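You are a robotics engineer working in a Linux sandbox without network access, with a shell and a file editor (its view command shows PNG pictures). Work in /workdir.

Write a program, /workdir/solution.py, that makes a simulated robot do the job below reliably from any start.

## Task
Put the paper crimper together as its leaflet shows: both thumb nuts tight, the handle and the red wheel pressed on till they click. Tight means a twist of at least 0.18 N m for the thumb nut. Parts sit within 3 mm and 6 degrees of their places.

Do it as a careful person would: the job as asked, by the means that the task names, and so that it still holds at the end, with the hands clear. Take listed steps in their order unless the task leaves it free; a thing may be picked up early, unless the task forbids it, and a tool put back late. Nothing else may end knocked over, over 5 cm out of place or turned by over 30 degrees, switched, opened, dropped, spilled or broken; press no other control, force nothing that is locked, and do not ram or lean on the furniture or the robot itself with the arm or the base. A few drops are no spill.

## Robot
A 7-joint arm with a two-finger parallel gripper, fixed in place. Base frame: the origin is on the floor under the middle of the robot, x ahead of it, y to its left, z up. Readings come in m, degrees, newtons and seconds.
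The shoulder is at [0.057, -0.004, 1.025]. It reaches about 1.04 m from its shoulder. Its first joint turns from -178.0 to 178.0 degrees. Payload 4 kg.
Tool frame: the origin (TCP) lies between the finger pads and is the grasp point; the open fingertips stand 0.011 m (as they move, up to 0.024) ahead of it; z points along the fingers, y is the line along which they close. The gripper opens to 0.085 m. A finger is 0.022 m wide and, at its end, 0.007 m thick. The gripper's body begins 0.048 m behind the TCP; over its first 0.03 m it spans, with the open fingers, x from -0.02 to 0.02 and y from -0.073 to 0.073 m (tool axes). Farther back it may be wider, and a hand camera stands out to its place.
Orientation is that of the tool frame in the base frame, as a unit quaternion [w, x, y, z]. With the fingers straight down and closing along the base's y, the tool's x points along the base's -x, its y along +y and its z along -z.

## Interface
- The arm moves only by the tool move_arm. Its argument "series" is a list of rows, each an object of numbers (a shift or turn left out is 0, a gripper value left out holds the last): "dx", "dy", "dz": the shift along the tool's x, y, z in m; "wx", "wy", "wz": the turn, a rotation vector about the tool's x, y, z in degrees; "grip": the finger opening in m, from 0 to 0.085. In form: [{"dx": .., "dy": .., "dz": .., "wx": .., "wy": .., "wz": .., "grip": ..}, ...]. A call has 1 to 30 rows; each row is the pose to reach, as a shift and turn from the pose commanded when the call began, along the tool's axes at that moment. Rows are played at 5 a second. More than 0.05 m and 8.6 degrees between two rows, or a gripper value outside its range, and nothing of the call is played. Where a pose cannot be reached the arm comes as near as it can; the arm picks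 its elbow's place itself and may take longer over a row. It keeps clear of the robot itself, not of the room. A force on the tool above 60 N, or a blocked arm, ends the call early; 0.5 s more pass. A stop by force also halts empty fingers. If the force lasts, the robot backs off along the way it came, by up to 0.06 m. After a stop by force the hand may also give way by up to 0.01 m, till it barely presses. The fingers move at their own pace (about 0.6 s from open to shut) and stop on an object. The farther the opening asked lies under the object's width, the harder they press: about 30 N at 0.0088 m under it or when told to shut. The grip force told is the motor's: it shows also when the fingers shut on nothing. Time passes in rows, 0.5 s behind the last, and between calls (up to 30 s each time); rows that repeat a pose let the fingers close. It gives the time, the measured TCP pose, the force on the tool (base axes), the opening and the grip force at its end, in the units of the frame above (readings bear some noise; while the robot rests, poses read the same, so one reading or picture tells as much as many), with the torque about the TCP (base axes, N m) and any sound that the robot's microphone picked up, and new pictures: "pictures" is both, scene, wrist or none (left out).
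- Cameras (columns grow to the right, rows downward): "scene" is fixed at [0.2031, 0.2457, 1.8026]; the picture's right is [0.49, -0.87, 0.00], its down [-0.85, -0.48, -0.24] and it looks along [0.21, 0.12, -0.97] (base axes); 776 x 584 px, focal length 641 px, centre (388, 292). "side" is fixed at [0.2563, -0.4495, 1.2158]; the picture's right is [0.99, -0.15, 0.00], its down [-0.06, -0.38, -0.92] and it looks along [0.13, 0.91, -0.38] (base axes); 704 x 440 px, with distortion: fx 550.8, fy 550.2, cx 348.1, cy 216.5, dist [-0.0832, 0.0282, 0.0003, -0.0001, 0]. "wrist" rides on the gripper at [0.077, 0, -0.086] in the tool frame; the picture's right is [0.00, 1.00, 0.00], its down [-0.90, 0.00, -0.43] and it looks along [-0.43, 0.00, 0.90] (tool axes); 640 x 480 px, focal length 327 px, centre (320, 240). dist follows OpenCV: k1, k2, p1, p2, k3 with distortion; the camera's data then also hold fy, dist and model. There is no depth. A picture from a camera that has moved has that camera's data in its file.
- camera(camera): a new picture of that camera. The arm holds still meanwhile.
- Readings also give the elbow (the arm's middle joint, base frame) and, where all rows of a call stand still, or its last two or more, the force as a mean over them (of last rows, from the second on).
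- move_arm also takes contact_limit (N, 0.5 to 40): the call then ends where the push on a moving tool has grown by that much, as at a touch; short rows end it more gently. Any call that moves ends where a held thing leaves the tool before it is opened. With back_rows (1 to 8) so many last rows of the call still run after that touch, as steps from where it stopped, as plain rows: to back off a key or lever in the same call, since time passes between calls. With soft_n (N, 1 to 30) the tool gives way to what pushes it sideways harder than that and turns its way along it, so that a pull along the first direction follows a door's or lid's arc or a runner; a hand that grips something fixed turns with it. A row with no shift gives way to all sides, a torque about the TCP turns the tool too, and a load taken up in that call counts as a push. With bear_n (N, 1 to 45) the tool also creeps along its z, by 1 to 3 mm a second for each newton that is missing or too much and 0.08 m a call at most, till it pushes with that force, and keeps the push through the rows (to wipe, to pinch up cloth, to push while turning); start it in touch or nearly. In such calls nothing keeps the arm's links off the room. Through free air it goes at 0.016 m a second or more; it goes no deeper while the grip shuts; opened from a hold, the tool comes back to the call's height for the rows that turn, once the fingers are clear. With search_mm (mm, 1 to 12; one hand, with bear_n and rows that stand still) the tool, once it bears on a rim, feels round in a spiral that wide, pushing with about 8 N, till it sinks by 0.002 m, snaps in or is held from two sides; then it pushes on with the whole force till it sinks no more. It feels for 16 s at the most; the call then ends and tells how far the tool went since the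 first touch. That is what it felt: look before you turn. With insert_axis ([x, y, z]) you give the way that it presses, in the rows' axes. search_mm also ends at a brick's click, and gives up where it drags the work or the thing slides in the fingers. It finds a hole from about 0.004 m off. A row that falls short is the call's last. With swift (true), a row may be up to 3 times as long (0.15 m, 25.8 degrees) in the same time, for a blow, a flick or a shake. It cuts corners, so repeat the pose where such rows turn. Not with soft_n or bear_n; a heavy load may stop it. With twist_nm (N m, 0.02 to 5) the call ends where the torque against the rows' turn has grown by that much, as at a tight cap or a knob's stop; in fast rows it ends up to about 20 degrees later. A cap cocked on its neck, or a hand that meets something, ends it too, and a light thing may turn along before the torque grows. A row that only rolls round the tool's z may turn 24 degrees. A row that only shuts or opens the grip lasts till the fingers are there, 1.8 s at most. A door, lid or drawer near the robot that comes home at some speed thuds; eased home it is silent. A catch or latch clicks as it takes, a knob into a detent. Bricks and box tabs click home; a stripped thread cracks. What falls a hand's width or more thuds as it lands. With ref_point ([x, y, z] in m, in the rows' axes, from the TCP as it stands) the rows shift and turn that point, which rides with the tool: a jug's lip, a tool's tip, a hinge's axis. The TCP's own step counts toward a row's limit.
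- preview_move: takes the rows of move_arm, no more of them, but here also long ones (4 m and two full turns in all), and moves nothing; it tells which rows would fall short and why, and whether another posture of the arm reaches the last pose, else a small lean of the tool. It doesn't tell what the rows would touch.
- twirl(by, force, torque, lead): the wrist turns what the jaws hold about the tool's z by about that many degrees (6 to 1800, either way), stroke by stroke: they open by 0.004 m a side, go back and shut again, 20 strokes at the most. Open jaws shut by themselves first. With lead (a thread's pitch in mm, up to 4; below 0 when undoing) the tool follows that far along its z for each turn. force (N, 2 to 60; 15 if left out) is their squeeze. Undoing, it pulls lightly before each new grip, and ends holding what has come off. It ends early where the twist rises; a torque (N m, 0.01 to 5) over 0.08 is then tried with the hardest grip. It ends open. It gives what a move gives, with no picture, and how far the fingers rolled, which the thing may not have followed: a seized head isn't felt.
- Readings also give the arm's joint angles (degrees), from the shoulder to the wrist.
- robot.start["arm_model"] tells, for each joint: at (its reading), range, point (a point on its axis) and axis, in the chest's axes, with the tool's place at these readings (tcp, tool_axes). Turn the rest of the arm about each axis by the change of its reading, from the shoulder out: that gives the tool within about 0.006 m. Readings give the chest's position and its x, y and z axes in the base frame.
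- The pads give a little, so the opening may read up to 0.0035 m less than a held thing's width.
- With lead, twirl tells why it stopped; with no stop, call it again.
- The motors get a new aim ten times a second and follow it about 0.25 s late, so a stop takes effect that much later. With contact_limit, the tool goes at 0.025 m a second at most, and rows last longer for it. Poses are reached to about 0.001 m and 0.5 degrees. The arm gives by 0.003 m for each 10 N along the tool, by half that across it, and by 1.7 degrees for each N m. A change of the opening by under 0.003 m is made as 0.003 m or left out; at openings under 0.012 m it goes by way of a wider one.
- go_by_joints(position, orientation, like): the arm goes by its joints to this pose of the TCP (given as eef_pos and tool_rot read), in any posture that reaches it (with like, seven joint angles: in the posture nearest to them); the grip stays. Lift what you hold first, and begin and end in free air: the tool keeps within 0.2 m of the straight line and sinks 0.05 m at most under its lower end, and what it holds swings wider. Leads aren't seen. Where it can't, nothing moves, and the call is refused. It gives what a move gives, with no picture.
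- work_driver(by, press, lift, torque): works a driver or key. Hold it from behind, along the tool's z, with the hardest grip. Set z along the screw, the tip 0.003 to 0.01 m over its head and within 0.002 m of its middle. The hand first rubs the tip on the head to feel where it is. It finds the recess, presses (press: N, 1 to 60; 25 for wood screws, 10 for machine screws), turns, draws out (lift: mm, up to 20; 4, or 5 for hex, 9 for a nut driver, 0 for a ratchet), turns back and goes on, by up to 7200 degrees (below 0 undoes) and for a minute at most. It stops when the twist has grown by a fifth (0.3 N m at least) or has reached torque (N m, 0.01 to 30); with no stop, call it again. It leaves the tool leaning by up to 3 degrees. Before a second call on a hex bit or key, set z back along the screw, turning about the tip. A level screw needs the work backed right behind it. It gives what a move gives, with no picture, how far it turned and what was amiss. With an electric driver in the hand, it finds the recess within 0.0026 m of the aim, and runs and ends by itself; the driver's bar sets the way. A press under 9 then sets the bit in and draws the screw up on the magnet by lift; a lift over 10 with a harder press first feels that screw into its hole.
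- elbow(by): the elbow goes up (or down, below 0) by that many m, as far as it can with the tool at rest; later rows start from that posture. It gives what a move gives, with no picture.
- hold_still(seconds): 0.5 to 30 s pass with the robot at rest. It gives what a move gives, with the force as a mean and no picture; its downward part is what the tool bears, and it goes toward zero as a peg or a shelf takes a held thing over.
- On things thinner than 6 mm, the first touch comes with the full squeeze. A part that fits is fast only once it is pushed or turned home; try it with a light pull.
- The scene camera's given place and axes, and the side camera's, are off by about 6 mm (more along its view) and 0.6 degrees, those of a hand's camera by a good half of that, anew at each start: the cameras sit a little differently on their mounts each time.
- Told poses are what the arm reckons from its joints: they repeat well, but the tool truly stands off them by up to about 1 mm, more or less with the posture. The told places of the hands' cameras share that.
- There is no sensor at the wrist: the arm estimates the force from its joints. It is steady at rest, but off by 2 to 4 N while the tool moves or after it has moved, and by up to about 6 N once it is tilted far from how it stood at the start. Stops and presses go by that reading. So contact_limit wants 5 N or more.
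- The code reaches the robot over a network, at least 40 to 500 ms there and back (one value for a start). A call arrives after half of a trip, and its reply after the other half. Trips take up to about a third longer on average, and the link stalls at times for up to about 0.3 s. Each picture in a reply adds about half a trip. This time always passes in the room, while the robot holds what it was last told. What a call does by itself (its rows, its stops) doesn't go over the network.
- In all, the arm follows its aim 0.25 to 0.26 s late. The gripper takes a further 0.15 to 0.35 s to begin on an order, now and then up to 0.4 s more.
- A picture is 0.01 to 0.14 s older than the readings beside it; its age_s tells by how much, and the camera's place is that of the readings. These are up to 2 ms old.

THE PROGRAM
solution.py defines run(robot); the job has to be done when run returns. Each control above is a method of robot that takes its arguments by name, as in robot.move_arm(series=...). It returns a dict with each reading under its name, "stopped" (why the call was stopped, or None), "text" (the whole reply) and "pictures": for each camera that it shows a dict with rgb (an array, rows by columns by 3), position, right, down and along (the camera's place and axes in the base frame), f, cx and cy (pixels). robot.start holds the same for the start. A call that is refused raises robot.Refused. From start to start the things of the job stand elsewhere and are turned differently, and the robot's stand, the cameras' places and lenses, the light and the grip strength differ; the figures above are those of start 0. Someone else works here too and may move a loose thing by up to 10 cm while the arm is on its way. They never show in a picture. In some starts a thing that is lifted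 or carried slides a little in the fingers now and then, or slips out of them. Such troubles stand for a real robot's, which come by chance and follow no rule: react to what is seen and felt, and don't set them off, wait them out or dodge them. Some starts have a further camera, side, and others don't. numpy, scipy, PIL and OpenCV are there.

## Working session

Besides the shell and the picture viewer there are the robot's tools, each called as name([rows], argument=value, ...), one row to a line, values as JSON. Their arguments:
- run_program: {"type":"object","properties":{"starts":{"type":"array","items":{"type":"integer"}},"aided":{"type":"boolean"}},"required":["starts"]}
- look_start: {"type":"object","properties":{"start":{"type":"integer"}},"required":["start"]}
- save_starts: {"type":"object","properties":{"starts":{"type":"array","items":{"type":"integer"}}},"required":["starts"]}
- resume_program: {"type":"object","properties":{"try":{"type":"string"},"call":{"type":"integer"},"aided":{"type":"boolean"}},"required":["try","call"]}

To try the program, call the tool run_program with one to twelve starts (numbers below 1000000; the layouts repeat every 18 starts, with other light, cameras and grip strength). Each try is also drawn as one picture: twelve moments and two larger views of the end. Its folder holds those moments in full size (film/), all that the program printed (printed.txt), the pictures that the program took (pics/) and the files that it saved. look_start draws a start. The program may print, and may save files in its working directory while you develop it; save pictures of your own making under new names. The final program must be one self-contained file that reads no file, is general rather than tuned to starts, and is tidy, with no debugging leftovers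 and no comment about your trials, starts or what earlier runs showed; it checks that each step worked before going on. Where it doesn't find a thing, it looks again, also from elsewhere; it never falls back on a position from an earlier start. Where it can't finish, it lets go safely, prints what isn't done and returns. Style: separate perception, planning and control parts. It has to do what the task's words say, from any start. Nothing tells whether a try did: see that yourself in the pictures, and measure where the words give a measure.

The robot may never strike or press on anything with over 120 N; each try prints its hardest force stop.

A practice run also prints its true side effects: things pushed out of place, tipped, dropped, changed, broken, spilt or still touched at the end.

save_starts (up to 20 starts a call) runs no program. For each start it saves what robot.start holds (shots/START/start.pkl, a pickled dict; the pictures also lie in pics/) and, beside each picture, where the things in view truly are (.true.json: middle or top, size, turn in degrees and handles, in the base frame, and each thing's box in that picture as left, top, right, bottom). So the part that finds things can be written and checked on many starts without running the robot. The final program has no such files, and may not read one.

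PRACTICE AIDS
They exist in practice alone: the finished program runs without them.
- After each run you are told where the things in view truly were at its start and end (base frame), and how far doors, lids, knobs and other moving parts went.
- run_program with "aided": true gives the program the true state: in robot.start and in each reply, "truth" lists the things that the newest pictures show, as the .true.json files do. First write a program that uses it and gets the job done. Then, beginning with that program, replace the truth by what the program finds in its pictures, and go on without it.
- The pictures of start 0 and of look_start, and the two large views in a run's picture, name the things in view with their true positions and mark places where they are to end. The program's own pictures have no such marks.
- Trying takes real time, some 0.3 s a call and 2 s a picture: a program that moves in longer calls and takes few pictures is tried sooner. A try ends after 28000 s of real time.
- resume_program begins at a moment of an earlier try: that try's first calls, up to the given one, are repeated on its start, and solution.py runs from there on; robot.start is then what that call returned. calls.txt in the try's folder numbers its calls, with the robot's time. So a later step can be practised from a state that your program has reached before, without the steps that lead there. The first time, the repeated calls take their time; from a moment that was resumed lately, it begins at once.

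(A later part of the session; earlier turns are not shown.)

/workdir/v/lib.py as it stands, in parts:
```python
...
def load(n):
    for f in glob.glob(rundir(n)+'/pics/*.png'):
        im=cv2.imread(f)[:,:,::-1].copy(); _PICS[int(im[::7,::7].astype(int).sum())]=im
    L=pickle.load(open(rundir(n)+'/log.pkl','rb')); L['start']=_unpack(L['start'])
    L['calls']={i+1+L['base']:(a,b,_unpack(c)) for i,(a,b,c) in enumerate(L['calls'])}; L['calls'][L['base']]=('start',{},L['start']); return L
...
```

run_program(starts=[500,501,502,503,504,505,506,507,508,509,510,511], aided=false)

```text
start 500: the program ran to its end; ended at 1153 s after 224 calls; force stops 0; side effects: none; picture: runs/025_start500/film.png
truly, at the start (base frame, m): fluted roller middle [0.171, 0.695, 0.762], turned -116.0 degrees; rubber roller middle [0.212, 0.753, 0.762], turned -110.0 degrees; bridge plate middle [0.106, 0.653, 0.76], turned -35.0 degrees; feed table middle [0.588, 0.402, 0.753], turned -45.0 degrees; bearing block middle [0.454, 0.351, 0.754], turned -7.0 degrees; bearing block middle [0.366, 0.358, 0.75], turned 11.0 degrees; feed table middle [0.533, 0.346, 0.753], turned -45.0 degrees; bearing block middle [0.491, 0.286, 0.754], turned -45.0 degrees; bearing block middle [0.451, 0.246, 0.754], turned -45.0 degrees; thumb nut middle [0.583, 0.153, 0.752], turned 157.0 degrees; thumb nut middle [0.548, 0.119, 0.752], turned -35.0 degrees; carrying handle middle [0.612, 0.219, 0.751], turned 89.0 degrees; turning wheel middle [0.654, 0.279, 0.757], turned -45.0 degrees; fittings tray middle [0.559, 0.29, 0.746], turned -45.0 degrees; crimper frame middle [0.375, 0.53, 0.804], turned -45.0 degrees
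truly, at the end (base frame, m): fluted roller middle [0.381, 0.524, 0.782], turned 45.0 degrees; rubber roller middle [0.374, 0.531, 0.818], turned -135.0 degrees; bridge plate middle [0.375, 0.529, 0.856], turned -45.0 degrees; feed table middle [0.341, 0.497, 0.803], turned -45.0 degrees; bearing block middle [0.427, 0.478, 0.836], turned -45.0 degrees; bearing block middle [0.322, 0.583, 0.8], turned -45.0 degrees; feed table middle [0.408, 0.564, 0.803], turned -45.0 degrees; bearing block middle [0.427, 0.478, 0.8], turned -45.0 degrees; bearing block middle [0.322, 0.582, 0.836], turned -45.0 degrees; thumb nut middle [0.31, 0.57, 0.863], turned -154.0 degrees; thumb nut middle [0.44, 0.491, 0.863], turned -38.0 degrees; carrying handle middle [0.375, 0.529, 0.873], turned -45.0 degrees; turning wheel middle [0.444, 0.461, 0.782], turned -134.0 degrees; crimper frame middle [0.375, 0.53, 0.804], turned -45.0 degrees; crimper leaflet middle [0.472, 0.741, 0.873], turned -46.0 degrees; roller tray middle [0.153, 0.677, 0.751], turned -44.0 degrees
upper right bearing block: the bearing block left the fingers
upper right bearing block: the bearing block left the fingers
left thumb nut: the thumb nut left the fingers
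The crimper is put together.

start 501: the program ran to its end; ended at 1629 s after 295 calls; force stops 0; side effects: none; picture: runs/025_start501/film.png
truly, at the start (base frame, m): fluted roller middle [0.103, 0.655, 0.762], turned -133.0 degrees; rubber roller middle [0.144, 0.712, 0.762], turned -126.0 degrees; bridge plate middle [0.052, 0.577, 0.76], turned 119.0 degrees; feed table middle [0.534, 0.317, 0.753], turned -45.0 degrees; bearing block middle [0.384, 0.253, 0.754], turned 1.0 degrees; bearing block middle [0.357, 0.314, 0.75], turned 28.0 degrees; feed table middle [0.479, 0.262, 0.753], turned -45.0 degrees; bearing block middle [0.437, 0.201, 0.754], turned -45.0 degrees; bearing block middle [0.397, 0.161, 0.754], turned -45.0 degrees; thumb nut middle [0.448, 0.12, 0.752], turned -45.0 degrees; thumb nut middle [0.495, 0.073, 0.752], turned -45.0 degrees; carrying handle middle [0.526, 0.141, 0.762], turned -45.0 degrees; turning wheel middle [0.562, 0.177, 0.757], turned 25.0 degrees; crimper frame middle [0.304, 0.46, 0.804], turned -45.0 degrees; crimper leaflet middle [0.444, 0.681, 0.873], turned -40.0 degrees; roller tray middle [0.085, 0.637, 0.751], turned -44.0 degrees
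truly, at the end (base frame, m): fluted roller middle [0.311, 0.453, 0.782], turned -135.0 degrees; rubber roller middle [0.304, 0.46, 0.818], turned -135.0 degrees; bridge plate middle [0.304, 0.459, 0.856], turned 135.0 degrees; feed table middle [0.271, 0.427, 0.803], turned -45.0 degrees; bearing block middle [0.252, 0.512, 0.836], turned -45.0 degrees; bearing block middle [0.356, 0.407, 0.836], turned 135.0 degrees; feed table middle [0.338, 0.493, 0.803], turned -45.0 degrees; bearing block middle [0.252, 0.512, 0.8], turned -45.0 degrees; bearing block middle [0.357, 0.407, 0.8], turned -45.0 degrees; thumb nut middle [0.239, 0.499, 0.863], turned -13.0 degrees; thumb nut middle [0.369, 0.42, 0.863], turned -38.0 degrees; carrying handle middle [0.304, 0.459, 0.873], turned -45.0 degrees; turning wheel middle [0.373, 0.39, 0.782], turned -135.0 degrees; crimper frame middle [0.304, 0.46, 0.804], turned -45.0 degrees; crimper leaflet middle [0.444, 0.681, 0.873], turned -40.0 degrees; roller tray middle [0.085, 0.637, 0.751], turned -44.0 degrees
front feed table: it isn't between the fingers
lower left bearing block: the bearing block left the fingers
lower right bearing block: the bearing block left the fingers
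lower right bearing block: the bearing block left the fingers
upper right bearing block: the bearing block left the fingers
upper right bearing block: the bearing block left the fingers
upper right bearing block: the bearing block left the fingers
The crimper is put together.

start 502: the program ran to its end; ended at 832 s after 160 calls; force stops 0; side effects: none; picture: runs/025_start502/film.png
truly, at the start (base frame, m): fluted roller middle [0.081, 0.639, 0.762], turned -130.0 degrees; rubber roller middle [0.131, 0.689, 0.762], turned -124.0 degrees; bridge plate middle [0.006, 0.581, 0.76], turned -53.0 degrees; feed table middle [0.52, 0.317, 0.753], turned -41.0 degrees; bearing block middle [0.252, 0.342, 0.75], turned -143.0 degrees; bearing block middle [0.275, 0.304, 0.75], turned 117.0 degrees; feed table middle [0.468, 0.258, 0.753], turned -41.0 degrees; bearing block middle [0.48, 0.134, 0.754], turned -125.0 degrees; bearing block middle [0.411, 0.152, 0.754], turned 65.0 degrees; thumb nut middle [0.442, 0.087, 0.752], turned 117.0 degrees; thumb nut middle [0.524, 0.053, 0.752], turned -174.0 degrees; carrying handle middle [0.522, 0.141, 0.762], turned -41.0 degrees; turning wheel middle [0.573, 0.199, 0.757], turned -68.0 degrees; crimper frame middle [0.304, 0.46, 0.804], turned -45.0 degrees; crimper leaflet middle [0.46, 0.62, 0.873], turned -46.0 degrees; fittings tray middle [0.497, 0.203, 0.746], turned -41.0 degrees
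truly, at the end (base frame, m): fluted roller middle [0.311, 0.453, 0.782], turned -135.0 degrees; rubber roller middle [0.304, 0.46, 0.818], turned -135.0 degrees; bridge plate middle [0.304, 0.459, 0.856], turned -45.0 degrees; feed table middle [0.271, 0.427, 0.803], turned 135.0 degrees; bearing block middle [0.357, 0.407, 0.8], turned 135.0 degrees; bearing block middle [0.251, 0.512, 0.836], turned 135.0 degrees; feed table middle [0.337, 0.493, 0.803], turned -45.0 degrees; bearing block middle [0.356, 0.408, 0.836], turned 135.0 degrees; bearing block middle [0.251, 0.512, 0.8], turned 135.0 degrees; thumb nut middle [0.369, 0.42, 0.863], turned 96.0 degrees; thumb nut middle [0.239, 0.499, 0.863], turned -81.0 degrees; carrying handle middle [0.304, 0.459, 0.873], turned -45.0 degrees; turning wheel middle [0.373, 0.391, 0.782], turned 45.0 degrees; crimper frame middle [0.304, 0.46, 0.804], turned -45.0 degrees; crimper leaflet middle [0.46, 0.62, 0.873], turned -46.0 degrees; roller tray middle [0.062, 0.624, 0.751], turned -53.0 degrees
The crimper is put together.

start 503: the program ran to its end; ended at 909 s after 172 calls; force stops 0; side effects: none; picture: runs/025_start503/film.png
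truly, at the start (base frame, m): fluted roller middle [0.185, 0.538, 0.762], turned -105.0 degrees; rubber roller middle [0.22, 0.599, 0.762], turned -97.0 degrees; bridge plate middle [0.1, 0.445, 0.76], turned 166.0 degrees; feed table middle [0.626, 0.214, 0.753], turned -48.0 degrees; bearing block middle [0.503, 0.118, 0.754], turned -60.0 degrees; bearing block middle [0.383, 0.181, 0.75], turned -23.0 degrees; feed table middle [0.568, 0.162, 0.753], turned -48.0 degrees; bearing block middle [0.65, 0.124, 0.754], turned -39.0 degrees; bearing block middle [0.637, -0.009, 0.754], turned -128.0 degrees; thumb nut middle [0.519, 0.037, 0.752], turned 31.0 degrees; thumb nut middle [0.574, -0.027, 0.752], turned -48.0 degrees; carrying handle middle [0.614, 0.048, 0.751], turned 66.0 degrees; turning wheel middle [0.685, 0.089, 0.757], turned -48.0 degrees; fittings tray middle [0.591, 0.104, 0.746], turned -48.0 degrees; crimper frame middle [0.41, 0.354, 0.804], turned -45.0 degrees
truly, at the end (base frame, m): fluted roller middle [0.417, 0.346, 0.782], turned -135.0 degrees; rubber roller middle [0.41, 0.354, 0.818], turned -135.0 degrees; bridge plate middle [0.41, 0.354, 0.856], turned 135.0 degrees; feed table middle [0.377, 0.321, 0.803], turned 135.0 degrees; bearing block middle [0.358, 0.406, 0.8], turned -45.0 degrees; bearing block middle [0.357, 0.406, 0.836], turned 135.0 degrees; feed table middle [0.444, 0.387, 0.803], turned -45.0 degrees; bearing block middle [0.462, 0.301, 0.836], turned 135.0 degrees; bearing block middle [0.462, 0.301, 0.8], turned -45.0 degrees; thumb nut middle [0.345, 0.393, 0.863], turned 56.0 degrees; thumb nut middle [0.475, 0.314, 0.863], turned -40.0 degrees; carrying handle middle [0.41, 0.354, 0.873], turned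 -45.0 degrees; turning wheel middle [0.48, 0.284, 0.782], turned -135.0 degrees; crimper frame middle [0.41, 0.354, 0.804], turned -45.0 degrees; crimper leaflet middle [0.53, 0.578, 0.873], turned -41.0 degrees; roller tray middle [0.169, 0.518, 0.751], turned -38.0 degrees
The crimper is put together.

start 504: the program ran to its end; ended at 818 s after 167 calls; force stops 0; side effects: none; picture: runs/025_start504/film.png
truly, at the start (base frame, m): fluted roller middle [0.203, 0.676, 0.762], turned -156.0 degrees; rubber roller middle [0.249, 0.729, 0.762], turned -150.0 degrees; bridge plate middle [0.188, 0.588, 0.76], turned -46.0 degrees; feed table middle [0.618, 0.383, 0.753], turned -47.0 degrees; bearing block middle [0.489, 0.264, 0.754], turned -146.0 degrees; bearing block middle [0.399, 0.325, 0.75], turned 156.0 degrees; feed table middle [0.569, 0.311, 0.753], turned -45.0 degrees; bearing block middle [0.554, 0.249, 0.754], turned 141.0 degrees; bearing block middle [0.479, 0.214, 0.754], turned 128.0 degrees; thumb nut middle [0.537, 0.17, 0.752], turned -45.0 degrees; thumb nut middle [0.565, 0.105, 0.752], turned -174.0 degrees; carrying handle middle [0.615, 0.191, 0.762], turned -45.0 degrees; turning wheel middle [0.675, 0.241, 0.757], turned -25.0 degrees; fittings tray middle [0.594, 0.255, 0.746], turned -45.0 degrees
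truly, at the end (base frame, m): fluted roller middle [0.417, 0.488, 0.782], turned 45.0 degrees; rubber roller middle [0.41, 0.495, 0.818], turned -135.0 degrees; bridge plate middle [0.411, 0.495, 0.856], turned -45.0 degrees; feed table middle [0.377, 0.462, 0.803], turned -45.0 degrees; bearing block middle [0.357, 0.547, 0.8], turned -45.0 degrees; bearing block middle [0.463, 0.443, 0.836], turned -45.0 degrees; feed table middle [0.444, 0.528, 0.803], turned -45.0 degrees; bearing block middle [0.358, 0.547, 0.836], turned 135.0 degrees; bearing block middle [0.462, 0.443, 0.8], turned 135.0 degrees; thumb nut middle [0.345, 0.534, 0.863], turned -45.0 degrees; thumb nut middle [0.476, 0.456, 0.863], turned -178.0 degrees; carrying handle middle [0.411, 0.495, 0.873], turned -45.0 degrees; turning wheel middle [0.48, 0.425, 0.782], turned 45.0 degrees; crimper frame middle [0.41, 0.495, 0.804], turned -45.0 degrees; crimper leaflet middle [0.544, 0.707, 0.873], turned -50.0 degrees; roller tray middle [0.184, 0.659, 0.751], turned -49.0 degrees
The crimper is put together.

start 505: the program ran to its end; ended at 892 s after 170 calls; force stops 0; side effects: none; picture: runs/025_start505/film.png
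truly, at the start (base frame, m): fluted roller middle [0.162, 0.658, 0.762], turned -114.0 degrees; rubber roller middle [0.195, 0.72, 0.762], turned -107.0 degrees; bridge plate middle [0.106, 0.581, 0.76], turned -36.0 degrees; feed table middle [0.588, 0.331, 0.753], turned -45.0 degrees; bearing block middle [0.356, 0.326, 0.75], turned 143.0 degrees; bearing block middle [0.391, 0.277, 0.75], turned 57.0 degrees; feed table middle [0.533, 0.276, 0.753], turned -45.0 degrees; bearing block middle [0.517, 0.211, 0.754], turned 180.0 degrees; bearing block middle [0.451, 0.175, 0.754], turned -45.0 degrees; thumb nut middle [0.496, 0.164, 0.752], turned -155.0 degrees; thumb nut middle [0.524, 0.086, 0.752], turned -126.0 degrees; carrying handle middle [0.588, 0.136, 0.751], turned 21.0 degrees; turning wheel middle [0.636, 0.221, 0.757], turned 116.0 degrees; crimper frame middle [0.375, 0.46, 0.804], turned -45.0 degrees; roller tray middle [0.147, 0.637, 0.751], turned -36.0 degrees
truly, at the end (base frame, m): fluted roller middle [0.382, 0.453, 0.782], turned -135.0 degrees; rubber roller middle [0.374, 0.46, 0.818], turned -135.0 degrees; bridge plate middle [0.375, 0.46, 0.856], turned -45.0 degrees; feed table middle [0.342, 0.427, 0.803], turned -45.0 degrees; bearing block middle [0.427, 0.408, 0.836], turned 135.0 degrees; bearing block middle [0.322, 0.512, 0.836], turned 135.0 degrees; feed table middle [0.408, 0.493, 0.803], turned -45.0 degrees; bearing block middle [0.322, 0.512, 0.8], turned 135.0 degrees; bearing block middle [0.427, 0.408, 0.8], turned -45.0 degrees; thumb nut middle [0.31, 0.499, 0.863], turned -139.0 degrees; thumb nut middle [0.44, 0.42, 0.863], turned -146.0 degrees; carrying handle middle [0.375, 0.46, 0.873], turned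 -45.0 degrees; turning wheel middle [0.444, 0.39, 0.782], turned -135.0 degrees; crimper frame middle [0.375, 0.46, 0.804], turned -45.0 degrees; crimper leaflet middle [0.536, 0.651, 0.873], turned -40.0 degrees; roller tray middle [0.147, 0.637, 0.751], turned -36.0 degrees
The crimper is put together.

start 506: the program ran to its end; ended at 845 s after 166 calls; force stops 0; side effects: none; picture: runs/025_start506/film.png
truly, at the start (base frame, m): fluted roller middle [0.251, 0.647, 0.762], turned -122.0 degrees; rubber roller middle [0.293, 0.704, 0.762], turned -113.0 degrees; bridge plate middle [0.166, 0.556, 0.76], turned 102.0 degrees; feed table middle [0.659, 0.331, 0.753], turned -45.0 degrees; bearing block middle [0.529, 0.273, 0.754], turned -18.0 degrees; bearing block middle [0.458, 0.223, 0.754], turned -55.0 degrees; feed table middle [0.604, 0.276, 0.753], turned -45.0 degrees; bearing block middle [0.6, 0.192, 0.754], turned 146.0 degrees; bearing block middle [0.586, 0.087, 0.754], turned 171.0 degrees; thumb nut middle [0.573, 0.134, 0.752], turned -45.0 degrees; thumb nut middle [0.644, 0.103, 0.752], turned -166.0 degrees; carrying handle middle [0.651, 0.156, 0.762], turned -45.0 degrees; turning wheel middle [0.703, 0.212, 0.757], turned -39.0 degrees
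truly, at the end (base frame, m): fluted roller middle [0.453, 0.452, 0.782], turned -135.0 degrees; rubber roller middle [0.445, 0.461, 0.818], turned -135.0 degrees; bridge plate middle [0.446, 0.46, 0.856], turned 135.0 degrees; feed table middle [0.412, 0.427, 0.803], turned -45.0 degrees; bearing block middle [0.393, 0.512, 0.8], turned -45.0 degrees; bearing block middle [0.498, 0.407, 0.8], turned -45.0 degrees; feed table middle [0.479, 0.492, 0.803], turned -45.0 degrees; bearing block middle [0.498, 0.407, 0.836], turned -45.0 degrees; bearing block middle [0.393, 0.512, 0.836], turned 135.0 degrees; thumb nut middle [0.38, 0.499, 0.863], turned -30.0 degrees; thumb nut middle [0.51, 0.42, 0.863], turned -178.0 degrees; carrying handle middle [0.446, 0.46, 0.873], turned -45.0 degrees; turning wheel middle [0.515, 0.389, 0.782], turned -135.0 degrees; crimper frame middle [0.445, 0.46, 0.804], turned -45.0 degrees; crimper leaflet middle [0.594, 0.651, 0.873], turned -47.0 degrees; roller tray middle [0.233, 0.629, 0.751], turned -45.0 degrees
The crimper is put together.

start 507: the program ran to its end; ended at 7709 s after 817 calls; force stops 0; side effects: none; picture: runs/025_start507/film.png
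truly, at the start (base frame, m): fluted roller middle [0.46, 0.255, 0.762], turned -166.0 degrees; rubber roller middle [0.53, 0.267, 0.762], turned -159.0 degrees; bridge plate middle [0.365, 0.252, 0.76], turned -88.0 degrees; feed table middle [0.55, -0.232, 0.753], turned -90.0 degrees; bearing block middle [0.4, -0.19, 0.754], turned -90.0 degrees; bearing block middle [0.358, -0.19, 0.754], turned -94.0 degrees; feed table middle [0.472, -0.232, 0.753], turned -90.0 degrees; bearing block middle [0.421, -0.288, 0.754], turned 78.0 degrees; bearing block middle [0.343, -0.245, 0.754], turned -90.0 degrees; thumb nut middle [0.35, -0.31, 0.752], turned -90.0 degrees; thumb nut middle [0.295, -0.14, 0.748], turned -127.0 degrees; carrying handle middle [0.373, -0.363, 0.751], turned 28.0 degrees; turning wheel middle [0.51, -0.365, 0.757], turned -90.0 degrees; crimper frame middle [0.49, 0.01, 0.804], turned -90.0 degrees; crimper leaflet middle [0.713, 0.001, 0.873], turned -89.0 degrees; fittings tray middle [0.45, -0.29, 0.746], turned -90.0 degrees
truly, at the end (base frame, m): fluted roller middle [0.491, 0.0, 0.782], turned -180.0 degrees; rubber roller middle [0.49, 0.011, 0.818], turned 0.0 degrees; bridge plate middle [0.491, 0.01, 0.856], turned -89.0 degrees; feed table middle [0.444, 0.01, 0.803], turned 90.0 degrees; bearing block middle [0.49, 0.084, 0.8], turned -89.0 degrees; bearing block middle [0.491, -0.063, 0.836], turned -90.0 degrees; feed table middle [0.538, 0.01, 0.803], turned -90.0 degrees; bearing block middle [0.491, -0.064, 0.8], turned 90.0 degrees; bearing block middle [0.49, 0.084, 0.836], turned -90.0 degrees; thumb nut middle [0.688, -0.492, 0.754], turned 69.0 degrees; thumb nut middle [0.472, 0.084, 0.863], turned -107.0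 degrees; carrying handle middle [0.387, -0.371, 0.751], turned 45.0 degrees; turning wheel middle [0.51, -0.365, 0.757], turned -90.0 degrees; crimper frame middle [0.49, 0.01, 0.804], turned -90.0 degrees; crimper leaflet middle [0.713, 0.001, 0.873], turned -89.0 degrees; roller tray middle [0.436, 0.254, 0.751], turned -88.0 degrees
lower right bearing block: it isn't between the fingers
left thumb nut: the thumb nut left the fingers
right thumb nut: it doesn't get tight
right thumb nut: it doesn't get tight
right thumb nut: the nut isn't between the fingers
right thumb nut: it isn't where it was
right thumb nut: it isn't between the fingers
right thumb nut: the grip missed it or caught something else too
right thumb nut: the grip missed it or caught something else too
right thumb nut: it isn't where it was
right thumb nut: the fingers met something
right thumb nut: the grip missed it or caught something else too
Not mounted: right thumb nut, carrying handle, red wheel

start 508: the program ran to its end; ended at 808 s after 159 calls; force stops 0; side effects: none; picture: runs/025_start508/film.png
truly, at the start (base frame, m): fluted roller middle [0.216, 0.682, 0.762], turned -141.0 degrees; rubber roller middle [0.258, 0.739, 0.762], turned -131.0 degrees; bridge plate middle [0.149, 0.576, 0.76], turned -78.0 degrees; feed table middle [0.628, 0.362, 0.753], turned -45.0 degrees; bearing block middle [0.514, 0.284, 0.754], turned 122.0 degrees; bearing block middle [0.452, 0.344, 0.75], turned -43.0 degrees; feed table middle [0.574, 0.307, 0.753], turned -45.0 degrees; bearing block middle [0.56, 0.244, 0.754], turned -4.0 degrees; bearing block middle [0.511, 0.204, 0.754], turned -137.0 degrees; thumb nut middle [0.543, 0.165, 0.752], turned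 -45.0 degrees; thumb nut middle [0.652, 0.154, 0.752], turned -162.0 degrees; carrying handle middle [0.604, 0.215, 0.751], turned 56.0 degrees; turning wheel middle [0.695, 0.24, 0.757], turned -45.0 degrees; crimper frame middle [0.41, 0.495, 0.804], turned -45.0 degrees; fittings tray middle [0.599, 0.25, 0.746], turned -45.0 degrees; crimper leaflet middle [0.579, 0.665, 0.873], turned -42.0 degrees
truly, at the end (base frame, m): fluted roller middle [0.416, 0.488, 0.782], turned 45.0 degrees; rubber roller middle [0.41, 0.495, 0.818], turned -135.0 degrees; bridge plate middle [0.411, 0.495, 0.856], turned -45.0 degrees; feed table middle [0.377, 0.461, 0.803], turned -45.0 degrees; bearing block middle [0.358, 0.547, 0.836], turned 135.0 degrees; bearing block middle [0.463, 0.442, 0.836], turned -45.0 degrees; feed table middle [0.443, 0.529, 0.803], turned -45.0 degrees; bearing block middle [0.358, 0.547, 0.8], turned -45.0 degrees; bearing block middle [0.462, 0.443, 0.8], turned -45.0 degrees; thumb nut middle [0.345, 0.535, 0.863], turned -32.0 degrees; thumb nut middle [0.475, 0.456, 0.863], turned -128.0 degrees; carrying handle middle [0.411, 0.495, 0.873], turned 135.0 degrees; turning wheel middle [0.479, 0.426, 0.782], turned -135.0 degrees; crimper frame middle [0.41, 0.495, 0.804], turned -45.0 degrees; crimper leaflet middle [0.579, 0.665, 0.873], turned -42.0 degrees; roller tray middle [0.198, 0.664, 0.751], turned -45.0 degrees
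The crimper is put together.

start 509: the program ran to its end; ended at 790 s after 158 calls; force stops 0; side effects: none; picture: runs/025_start509/film.png
truly, at the start (base frame, m): fluted roller middle [0.482, 0.353, 0.762], turned -165.0 degrees; rubber roller middle [0.553, 0.358, 0.762], turned -159.0 degrees; bridge plate middle [0.399, 0.376, 0.76], turned -77.0 degrees; feed table middle [0.548, -0.133, 0.753], turned -88.0 degrees; bearing block middle [0.34, -0.011, 0.75], turned -69.0 degrees; bearing block middle [0.412, -0.129, 0.754], turned -115.0 degrees; feed table middle [0.47, -0.135, 0.753], turned -88.0 degrees; bearing block middle [0.414, -0.188, 0.754], turned -77.0 degrees; bearing block middle [0.327, -0.173, 0.754], turned 89.0 degrees; thumb nut middle [0.35, -0.217, 0.752], turned -88.0 degrees; thumb nut middle [0.34, -0.272, 0.752], turned -170.0 degrees; carrying handle middle [0.421, -0.255, 0.762], turned -88.0 degrees; turning wheel middle [0.475, -0.266, 0.757], turned -54.0 degrees; crimper frame middle [0.49, 0.11, 0.804], turned -90.0 degrees; crimper leaflet middle [0.737, 0.107, 0.873], turned -92.0 degrees; roller tray middle [0.457, 0.355, 0.751], turned -94.0 degrees
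truly, at the end (base frame, m): fluted roller middle [0.49, 0.101, 0.782], turned -180.0 degrees; rubber roller middle [0.49, 0.11, 0.818], turned -180.0 degrees; bridge plate middle [0.49, 0.11, 0.856], turned -90.0 degrees; feed table middle [0.443, 0.11, 0.803], turned 90.0 degrees; bearing block middle [0.49, 0.036, 0.836], turned 90.0 degrees; bearing block middle [0.49, 0.185, 0.8], turned -90.0 degrees; feed table middle [0.537, 0.11, 0.803], turned -90.0 degrees; bearing block middle [0.49, 0.036, 0.8], turned -90.0 degrees; bearing block middle [0.49, 0.184, 0.836], turned 90.0 degrees; thumb nut middle [0.508, 0.036, 0.863], turned -76.0 degrees; thumb nut middle [0.472, 0.184, 0.863], turned -158.0 degrees; carrying handle middle [0.49, 0.11, 0.873], turned -90.0 degrees; turning wheel middle [0.49, 0.012, 0.782], turned 0.0 degrees; crimper frame middle [0.49, 0.11, 0.804], turned -90.0 degrees; crimper leaflet middle [0.737, 0.107, 0.873], turned -92.0 degrees; roller tray middle [0.458, 0.355, 0.751], turned -94.0 degrees
The crimper is put together.

start 510: the program ran to its end; ended at 828 s after 161 calls; force stops 0; side effects: none; picture: runs/025_start510/film.png
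truly, at the start (base frame, m): fluted roller middle [0.071, 0.658, 0.762], turned -131.0 degrees; rubber roller middle [0.121, 0.708, 0.762], turned -124.0 degrees; bridge plate middle [-0.005, 0.601, 0.76], turned -53.0 degrees; feed table middle [0.471, 0.349, 0.753], turned -42.0 degrees; bearing block middle [0.297, 0.326, 0.75], turned 52.0 degrees; bearing block middle [0.251, 0.349, 0.75], turned -112.0 degrees; feed table middle [0.419, 0.29, 0.753], turned -42.0 degrees; bearing block middle [0.381, 0.228, 0.754], turned -42.0 degrees; bearing block middle [0.332, 0.182, 0.754], turned 150.0 degrees; thumb nut middle [0.376, 0.171, 0.752], turned 139.0 degrees; thumb nut middle [0.448, 0.07, 0.752], turned 126.0 degrees; carrying handle middle [0.491, 0.149, 0.751], turned 29.0 degrees; turning wheel middle [0.544, 0.23, 0.757], turned -42.0 degrees; crimper frame middle [0.269, 0.495, 0.804], turned -45.0 degrees
truly, at the end (base frame, m): fluted roller middle [0.275, 0.489, 0.782], turned -135.0 degrees; rubber roller middle [0.269, 0.495, 0.818], turned -135.0 degrees; bridge plate middle [0.269, 0.495, 0.856], turned -45.0 degrees; feed table middle [0.236, 0.462, 0.803], turned -45.0 degrees; bearing block middle [0.216, 0.547, 0.8], turned -45.0 degrees; bearing block middle [0.216, 0.547, 0.836], turned -45.0 degrees; feed table middle [0.302, 0.528, 0.803], turned -45.0 degrees; bearing block middle [0.321, 0.443, 0.8], turned -45.0 degrees; bearing block middle [0.321, 0.443, 0.836], turned 134.0 degrees; thumb nut middle [0.204, 0.535, 0.863], turned 158.0 degrees; thumb nut middle [0.334, 0.455, 0.863], turned 105.0 degrees; carrying handle middle [0.269, 0.495, 0.873], turned -45.0 degrees; turning wheel middle [0.338, 0.426, 0.782], turned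 45.0 degrees; crimper frame middle [0.269, 0.495, 0.804], turned -45.0 degrees; crimper leaflet middle [0.38, 0.703, 0.873], turned -44.0 degrees; roller tray middle [0.051, 0.643, 0.751], turned -53.0 degrees
The crimper is put together.

start 511: the program ran to its end; ended at 999 s after 201 calls; force stops 0; side effects: none; picture: runs/025_start511/film.png
truly, at the start (base frame, m): fluted roller middle [0.142, 0.716, 0.762], turned -118.0 degrees; rubber roller middle [0.179, 0.776, 0.762], turned -111.0 degrees; bridge plate middle [0.081, 0.643, 0.76], turned -40.0 degrees; feed table middle [0.591, 0.398, 0.753], turned -48.0 degrees; bearing block middle [0.466, 0.292, 0.754], turned 136.0 degrees; bearing block middle [0.353, 0.39, 0.75], turned 27.0 degrees; feed table middle [0.534, 0.346, 0.753], turned -48.0 degrees; bearing block middle [0.514, 0.27, 0.754], turned 41.0 degrees; bearing block middle [0.384, 0.292, 0.754], turned 141.0 degrees; thumb nut middle [0.482, 0.179, 0.752], turned -164.0 degrees; thumb nut middle [0.54, 0.157, 0.752], turned -48.0 degrees; carrying handle middle [0.597, 0.206, 0.751], turned -59.0 degrees; turning wheel middle [0.651, 0.273, 0.757], turned -48.0 degrees; fittings tray middle [0.556, 0.288, 0.746], turned -48.0 degrees
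truly, at the end (base frame, m): fluted roller middle [0.382, 0.523, 0.782], turned -135.0 degrees; rubber roller middle [0.375, 0.53, 0.818], turned -135.0 degrees; bridge plate middle [0.375, 0.53, 0.856], turned -44.0 degrees; feed table middle [0.342, 0.497, 0.803], turned -45.0 degrees; bearing block middle [0.323, 0.582, 0.836], turned 135.0 degrees; bearing block middle [0.322, 0.583, 0.8], turned -45.0 degrees; feed table middle [0.408, 0.563, 0.803], turned -44.0 degrees; bearing block middle [0.427, 0.478, 0.8], turned 135.0 degrees; bearing block middle [0.427, 0.478, 0.836], turned 135.0 degrees; thumb nut middle [0.44, 0.491, 0.863], turned -157.0 degrees; thumb nut middle [0.31, 0.569, 0.863], turned -35.0 degrees; carrying handle middle [0.375, 0.53, 0.873], turned -44.0 degrees; turning wheel middle [0.445, 0.461, 0.782], turned 45.0 degrees; crimper frame middle [0.375, 0.53, 0.804], turned -45.0 degrees; crimper leaflet middle [0.505, 0.726, 0.873], turned -46.0 degrees; fittings tray middle [0.556, 0.288, 0.746], turned -48.0 degrees
back feed table: the feed table left the fingers
bridge plate: the bridge plate left the fingers
The crimper is put together.
```

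```bash
cd /workdir; cp -r p p_run25; cp solution.py p_run25/solution_final.py; ls runs/025_start507 runs/025_start507/film; ls runs/025_start507/pics | wc -l; grep -n -E "twirl" runs/025_start507/calls.txt | cut -c1-260 | head -60
```

```text
runs/025_start507:
calls.txt
film
film.png
pics
printed.txt
solution.py

runs/025_start507/film:
00_0s.png
01_113s.png
02_244s.png
03_484s.png
04_1218s.png
05_1823s.png
06_2579s.png
07_3529s.png
08_4858s.png
09_5696s.png
10_6665s.png
11_7709s.png
1368
126:126 547.7 s twirl
128:128 598.1 s twirl
130:130 648.2 s twirl
132:132 689.6 s twirl
145:145 809.1 s twirl
147:147 858.2 s twirl
149:149 907.0 s twirl
151:151 964.6 s twirl
153:153 1013.7 s twirl
155:155 1062.2 s twirl
157:157 1121.3 s twirl
159:159 1169.7 s twirl
161:161 1217.9 s twirl
163:163 1276.0 s twirl
165:165 1325.1 s twirl
167:167 1373.7 s twirl
186:186 1513.8 s twirl
188:188 1562.6 s twirl
190:190 1610.7 s twirl
192:192 1668.7 s twirl
194:194 1717.7 s twirl
196:196 1765.5 s twirl
198:198 1823.1 s twirl
200:200 1871.6 s twirl
202:202 1920.1 s twirl
204:204 1977.5 s twirl
206:206 2026.1 s twirl
208:208 2074.1 s twirl
227:227 2212.7 s twirl
229:229 2261.9 s twirl
231:231 2310.2 s twirl
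233:233 2367.7 s twirl
235:235 2417.0 s twirl
237:237 2466.0 s twirl
239:239 2523.8 s twirl
241:241 2579.4 s twirl
```

View /workdir/runs/025_start507/film.png

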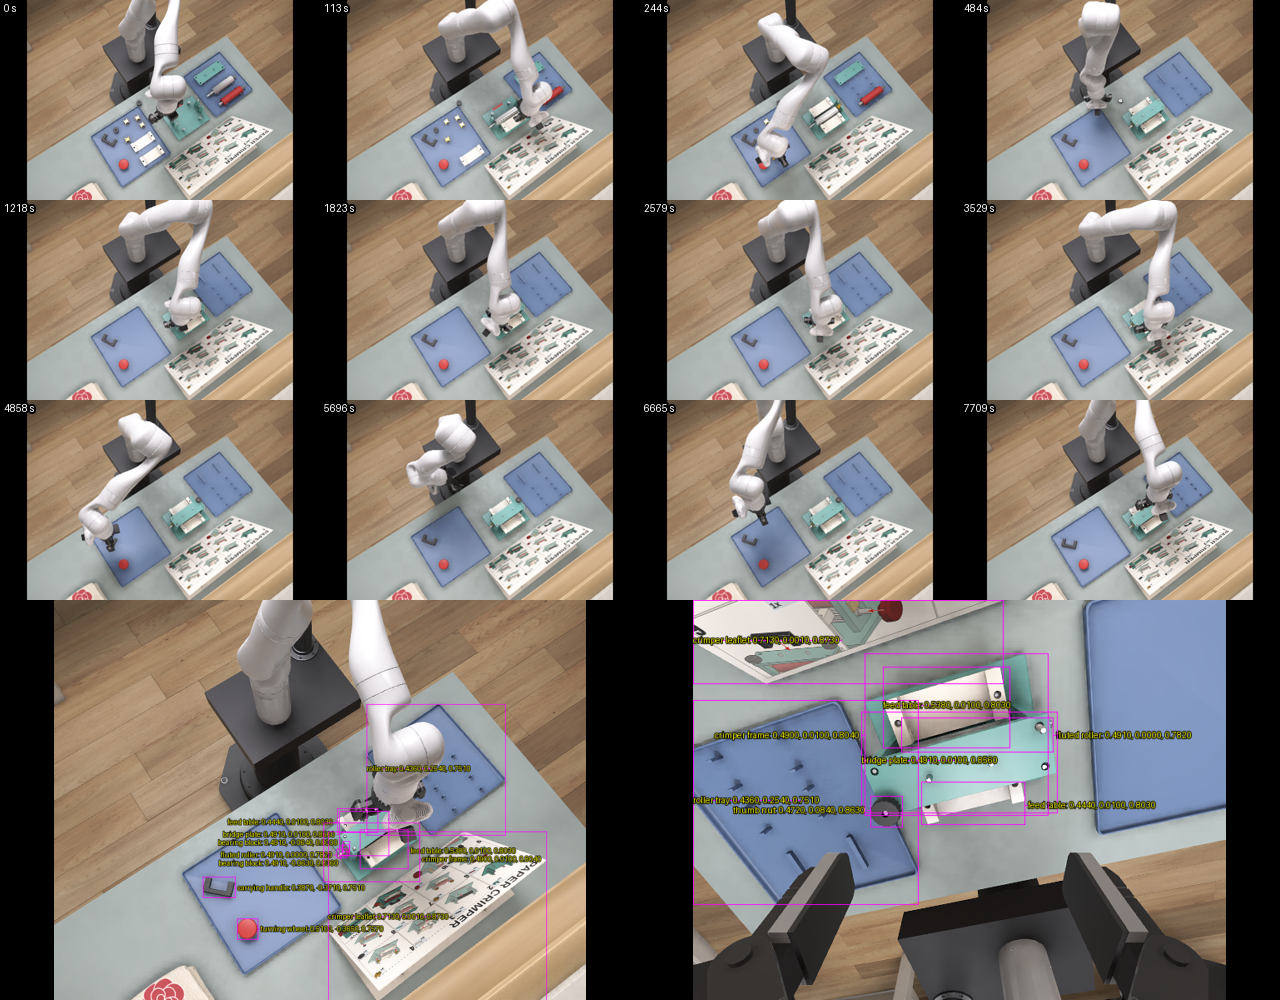

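```bash
cd /workdir; sed -n '110,190p' runs/025_start507/calls.txt | cut -c1-200 | tr '\n' ';'; echo; grep -n twirl runs/025_start507/calls.txt | tail -14 | tr '\n' ';'; ls runs/025_start507/pics | grep png | sed -n '85,175p' | tr '\n' ' '; cat v/lib.py | head -60
```

```text
110 417.8 s move_arm;111 421.8 s move_arm;112 425.9 s move_arm;113 430.1 s move_arm;114 433.3 s move_arm;115 437.7 s move_arm;116 458.0 s move_arm;117 462.8 s move_arm;118 478.7 s move_arm;119 481.6 s move_arm;120 484.1 s move_arm;121 486.3 s move_arm;122 489.3 s move_arm;123 493.0 s move_arm;124 495.4 s move_arm;125 499.0 s move_arm;126 547.7 s twirl;127 549.6 s move_arm;128 598.1 s twirl;129 599.3 s move_arm;130 648.2 s twirl;131 649.4 s move_arm;132 689.6 s twirl;133 690.0 s camera;134 692.4 s move_arm;135 726.6 s move_arm;136 730.3 s move_arm;137 733.3 s move_arm;138 735.9 s move_arm;139 737.5 s move_arm;140 739.4 s move_arm;141 742.4 s move_arm;142 745.7 s move_arm;143 748.0 s move_arm;144 751.2 s move_arm;145 809.1 s twirl;146 810.5 s move_arm;147 858.2 s twirl;148 859.5 s move_arm;149 907.0 s twirl;150 908.3 s move_arm;151 964.6 s twirl;152 965.9 s move_arm;153 1013.7 s twirl;154 1015.0 s move_arm;155 1062.2 s twirl;156 1063.6 s move_arm;157 1121.3 s twirl;158 1122.6 s move_arm;159 1169.7 s twirl;160 1171.1 s move_arm;161 1217.9 s twirl;162 1219.3 s move_arm;163 1276.0 s twirl;164 1277.4 s move_arm;165 1325.1 s twirl;166 1326.5 s move_arm;167 1373.7 s twirl;168 1375.0 s move_arm;169 1377.3 s move_arm;170 1384.3 s move_arm;171 1387.2 s move_arm;172 1391.4 s move_arm;173 1395.6 s move_arm;174 1398.6 s move_arm;175 1403.0 s move_arm;176 1426.2 s move_arm;177 1431.0 s move_arm;178 1435.7 s move_arm;179 1438.7 s move_arm;180 1441.3 s move_arm;181 1443.3 s move_arm;182 1446.3 s move_arm;183 1448.7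 s move_arm;184 1451.2 s move_arm;185 1454.7 s move_arm;186 1513.8 s twirl;187 1515.2 s move_arm;188 1562.6 s twirl;189 1563.8 s move_arm;190 1610.7 s twirl;
198:198 1823.1 s twirl;200:200 1871.6 s twirl;202:202 1920.1 s twirl;204:204 1977.5 s twirl;206:206 2026.1 s twirl;208:208 2074.1 s twirl;227:227 2212.7 s twirl;229:229 2261.9 s twirl;231:231 2310.2 s twirl;233:233 2367.7 s twirl;235:235 2417.0 s twirl;237:237 2466.0 s twirl;239:239 2523.8 s twirl;241:241 2579.4 s twirl;146_wrist.png 147_wrist.png 148_wrist.png 149_wrist.png 151_wrist.png 152_wrist.png 154_wrist.png 156_wrist.png 158_wrist.png 159_wrist.png 172_wrist.png 173_wrist.png 174_wrist.png 176_wrist.png 178_wrist.png 180_wrist.png 182_wrist.png 183_wrist.png 219_wrist.png 220_wrist.png 221_wrist.png 223_wrist.png 224_wrist.png 225_wrist.png 226_wrist.png 227_wrist.png 229_wrist.png 230_wrist.png 232_wrist.png 233_wrist.png 267_wrist.png 268_wrist.png 269_wrist.png 270_wrist.png 271_wrist.png 272_wrist.png 273_wrist.png 274_wrist.png 277_wrist.png 278_wrist.png 280_wrist.png 281_wrist.png 302_wrist.png 303_wrist.png 304_wrist.png 305_wrist.png 306_wrist.png 307_wrist.png 308_wrist.png 309_wrist.png 310_wrist.png 311_wrist.png 312_wrist.png 313_wrist.png 314_wrist.png 315_wrist.png 316_wrist.png 317_wrist.png 318_wrist.png 319_wrist.png 320_wrist.png 322_wrist.png 323_wrist.png 324_wrist.png 325_wrist.png 326_wrist.png 327_wrist.png 328_wrist.png 329_wrist.png 330_wrist.png 331_wrist.png 332_wrist.png 333_wrist.png 334_wrist.png 335_wrist.png 336_wrist.png 337_wrist.png 339_wrist.png 340_wrist.png 341_wrist.png 342_wrist.png 343_wrist.png 344_wrist.png 345_wrist.png 346_wrist.png 347_wrist.png 348_wrist.png 349_wrist.png 350_wrist.png 351_wrist.png 352_wrist.png import glob,pickle,json,time,os,sys
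exec(''.join(open(f).read() for f in sorted(glob.glob('/workdir/p/[1-9]*.py'))))
log=lambda *a:None
np.set_printoptions(precision=2,suppress=True,linewidth=200)
def overlay(view,things,sc=1.5,others=(),crop=None,rot=False):
    im=cv2.resize(np.clip(view.image,0,255).astype(np.uint8)[:,:,::-1],None,fx=sc,fy=sc,interpolation=cv2.INTER_CUBIC); U=[]
    for t in things:
        o=Outline(t.kind.shape,t.pose,view,[x for x in others if x is not t])
        if not len(o): continue
        d,w=o.match(view,2); U.append(o.pixels)
        for u,a,b in zip(o.pixels,d,w): cv2.circle(im,tuple(np.round(((u+.5)*sc-.5)*8).astype(int)),7,(0,255,0) if abs(a)<1 and b>.2 else (255,0,255),-1,cv2.LINE_AA,3)
        if not crop: cv2.putText(im,'%s %.2f'%(t.kind.name[:4],t.quality),tuple((o.pixels.max(0)*sc).astype(int)),0,.5,(0,255,255),1)
    if crop:
        c=(U[0].min(0)+U[0].max(0))/2*sc if U else np.array(im.shape[1::-1])/2; W,H=crop
        x=int(np.clip(c[0]-W/2,0,im.shape[1]-W));y=int(np.clip(c[1]-H/2,0,im.shape[0]-H)); im=im[y:y+H,x:x+W]
    return im[::-1,::-1].copy() if rot else im
def sheet(ims,out='/workdir/v/a.png',W=1960):
    h=max(i.shape[0] for i in ims); w=max(i.shape[1] for i in ims)
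    ims=[cv2.copyMakeBorder(i,0,h-i.shape[0],0,w-i.shape[1],0) for i in ims]
    c=max(1,min(len(ims),W//w))
    while len(ims)%c: ims.append(np.zeros_like(ims[0]))
    cv2.imwrite(out,np.vstack([np.hstack(ims[i:i+c]) for i in range(0,len(ims),c)]))
def truth(d):
    seen={}
    for c in ['scene','side','wrist']:
        for t in json.load(open(f'/workdir/shots/{d}/pics/000_{c}.true.json'))['things']: seen[(t['name'],tuple(t['centre']))]=t
    return list(seen.values())
_PICS={}
def _unpack(o):
    if isinstance(o,dict): return {k:_PICS.get(v) if k=='rgb' else _unpack(v) for k,v in o.items()}
    return o
def rundir(n): return glob.glob('/workdir/runs/%03d_start%s'%(int(str(n).split('_')[0]),(str(n).split('_')+['*'])[1]))[0]
def load(n):
    for f in glob.glob(rundir(n)+'/pics/*.png'):
        im=cv2.imread(f)[:,:,::-1].copy(); _PICS[int(im[::7,::7].astype(int).sum())]=im
    L=pickle.load(open(rundir(n)+'/log.pkl','rb')); L['start']=_unpack(L['start'])
    L['calls']={i+1+L['base']:(a,b,_unpack(c)) for i,(a,b,c) in enumerate(L['calls'])}; L['calls'][L['base']]=('start',{},L['start']); return L
def gap_at(L,i):
    while 'opening' not in L['calls'][i][2]: i-=1
    return L['calls'][i][2]['opening']
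def view_at(L,i,mount=CAMERA_MOUNT): return View(L['calls'][i][2]['pictures']['wrist'],mount,gap_at(L,i))
class Replay:
    replay=True
    class Refused(Exception): pass
    def __init__(s,L): s.L=L; s.start=L['start']; s.i=L['base']
    def __getattr__(s,name):
        def call(**kw):
            s.i+=1; n,k,o=s.L['calls'][s.i]
            assert n==name,(s.i,n,name)
            if isinstance(o,str): raise s.Refused(o)
            return o
        return call
def replay(n,upto=10**9,src=None,quiet=True):
    "runs the try's own program on its recorded replies; returns its namespace and the fits made"
    L=load(n); G={'__name__':'sol'}; exec(src or open(rundir(n)+'/solution.py').read(),G); fits=[]; f0=G['fit']; R=Replay(L)
    def fit_(shape,start,views,*a,**k):
        if R.i>upto: raise SystemExit
        p=f0(shape,start,views,*a,**k)
        fr=sys._getframe(1); fits.append((R.i,fr.f_code.co_name,[q for q in [G['FRAME']]+G['TRAYS']+G['PARTS'] if q.shape is shape][0].name,p.p,p.R)); return p
    G['fit']=fit_
```

```bash
cd /workdir; cat > v/t40.py <<'E'
import cv2,sys,numpy as np,json
d=sys.argv[1]; ims=[]
for n in sys.argv[2:]:
    f=f'{d}/pics/{int(n):03d}_wrist'; im=cv2.imread(f+'.png'); j=json.load(open(f+'.json'))
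    im=cv2.resize(im[170:480,130:510],None,fx=1.25,fy=1.25,interpolation=cv2.INTER_CUBIC)
    cv2.putText(im,n+' '+str(np.round(np.array(j['position'])*1e3,1)),(5,20),0,.6,(0,255,255),2); ims.append(im)
while len(ims)%4: ims.append(ims[0]*0)
cv2.imwrite('v/a.png',np.vstack([np.hstack(ims[i:i+4]) for i in range(0,len(ims),4)]))
E
cat runs/025_start507/pics/183_wrist.json; python3 v/t40.py runs/025_start507 174 176 178 180 182 183 219 220 221 230 232 233
```

```text
{"position": [0.5855, -0.0829, 0.9873], "right": [-0.2487, -0.9686, 0.0005], "down": [-0.8669, 0.2229, 0.4458], "along": [-0.4319, 0.1105, -0.8951], "f": 327.2, "cx": 320.0, "cy": 240.0, "age_s": 0.113}
```

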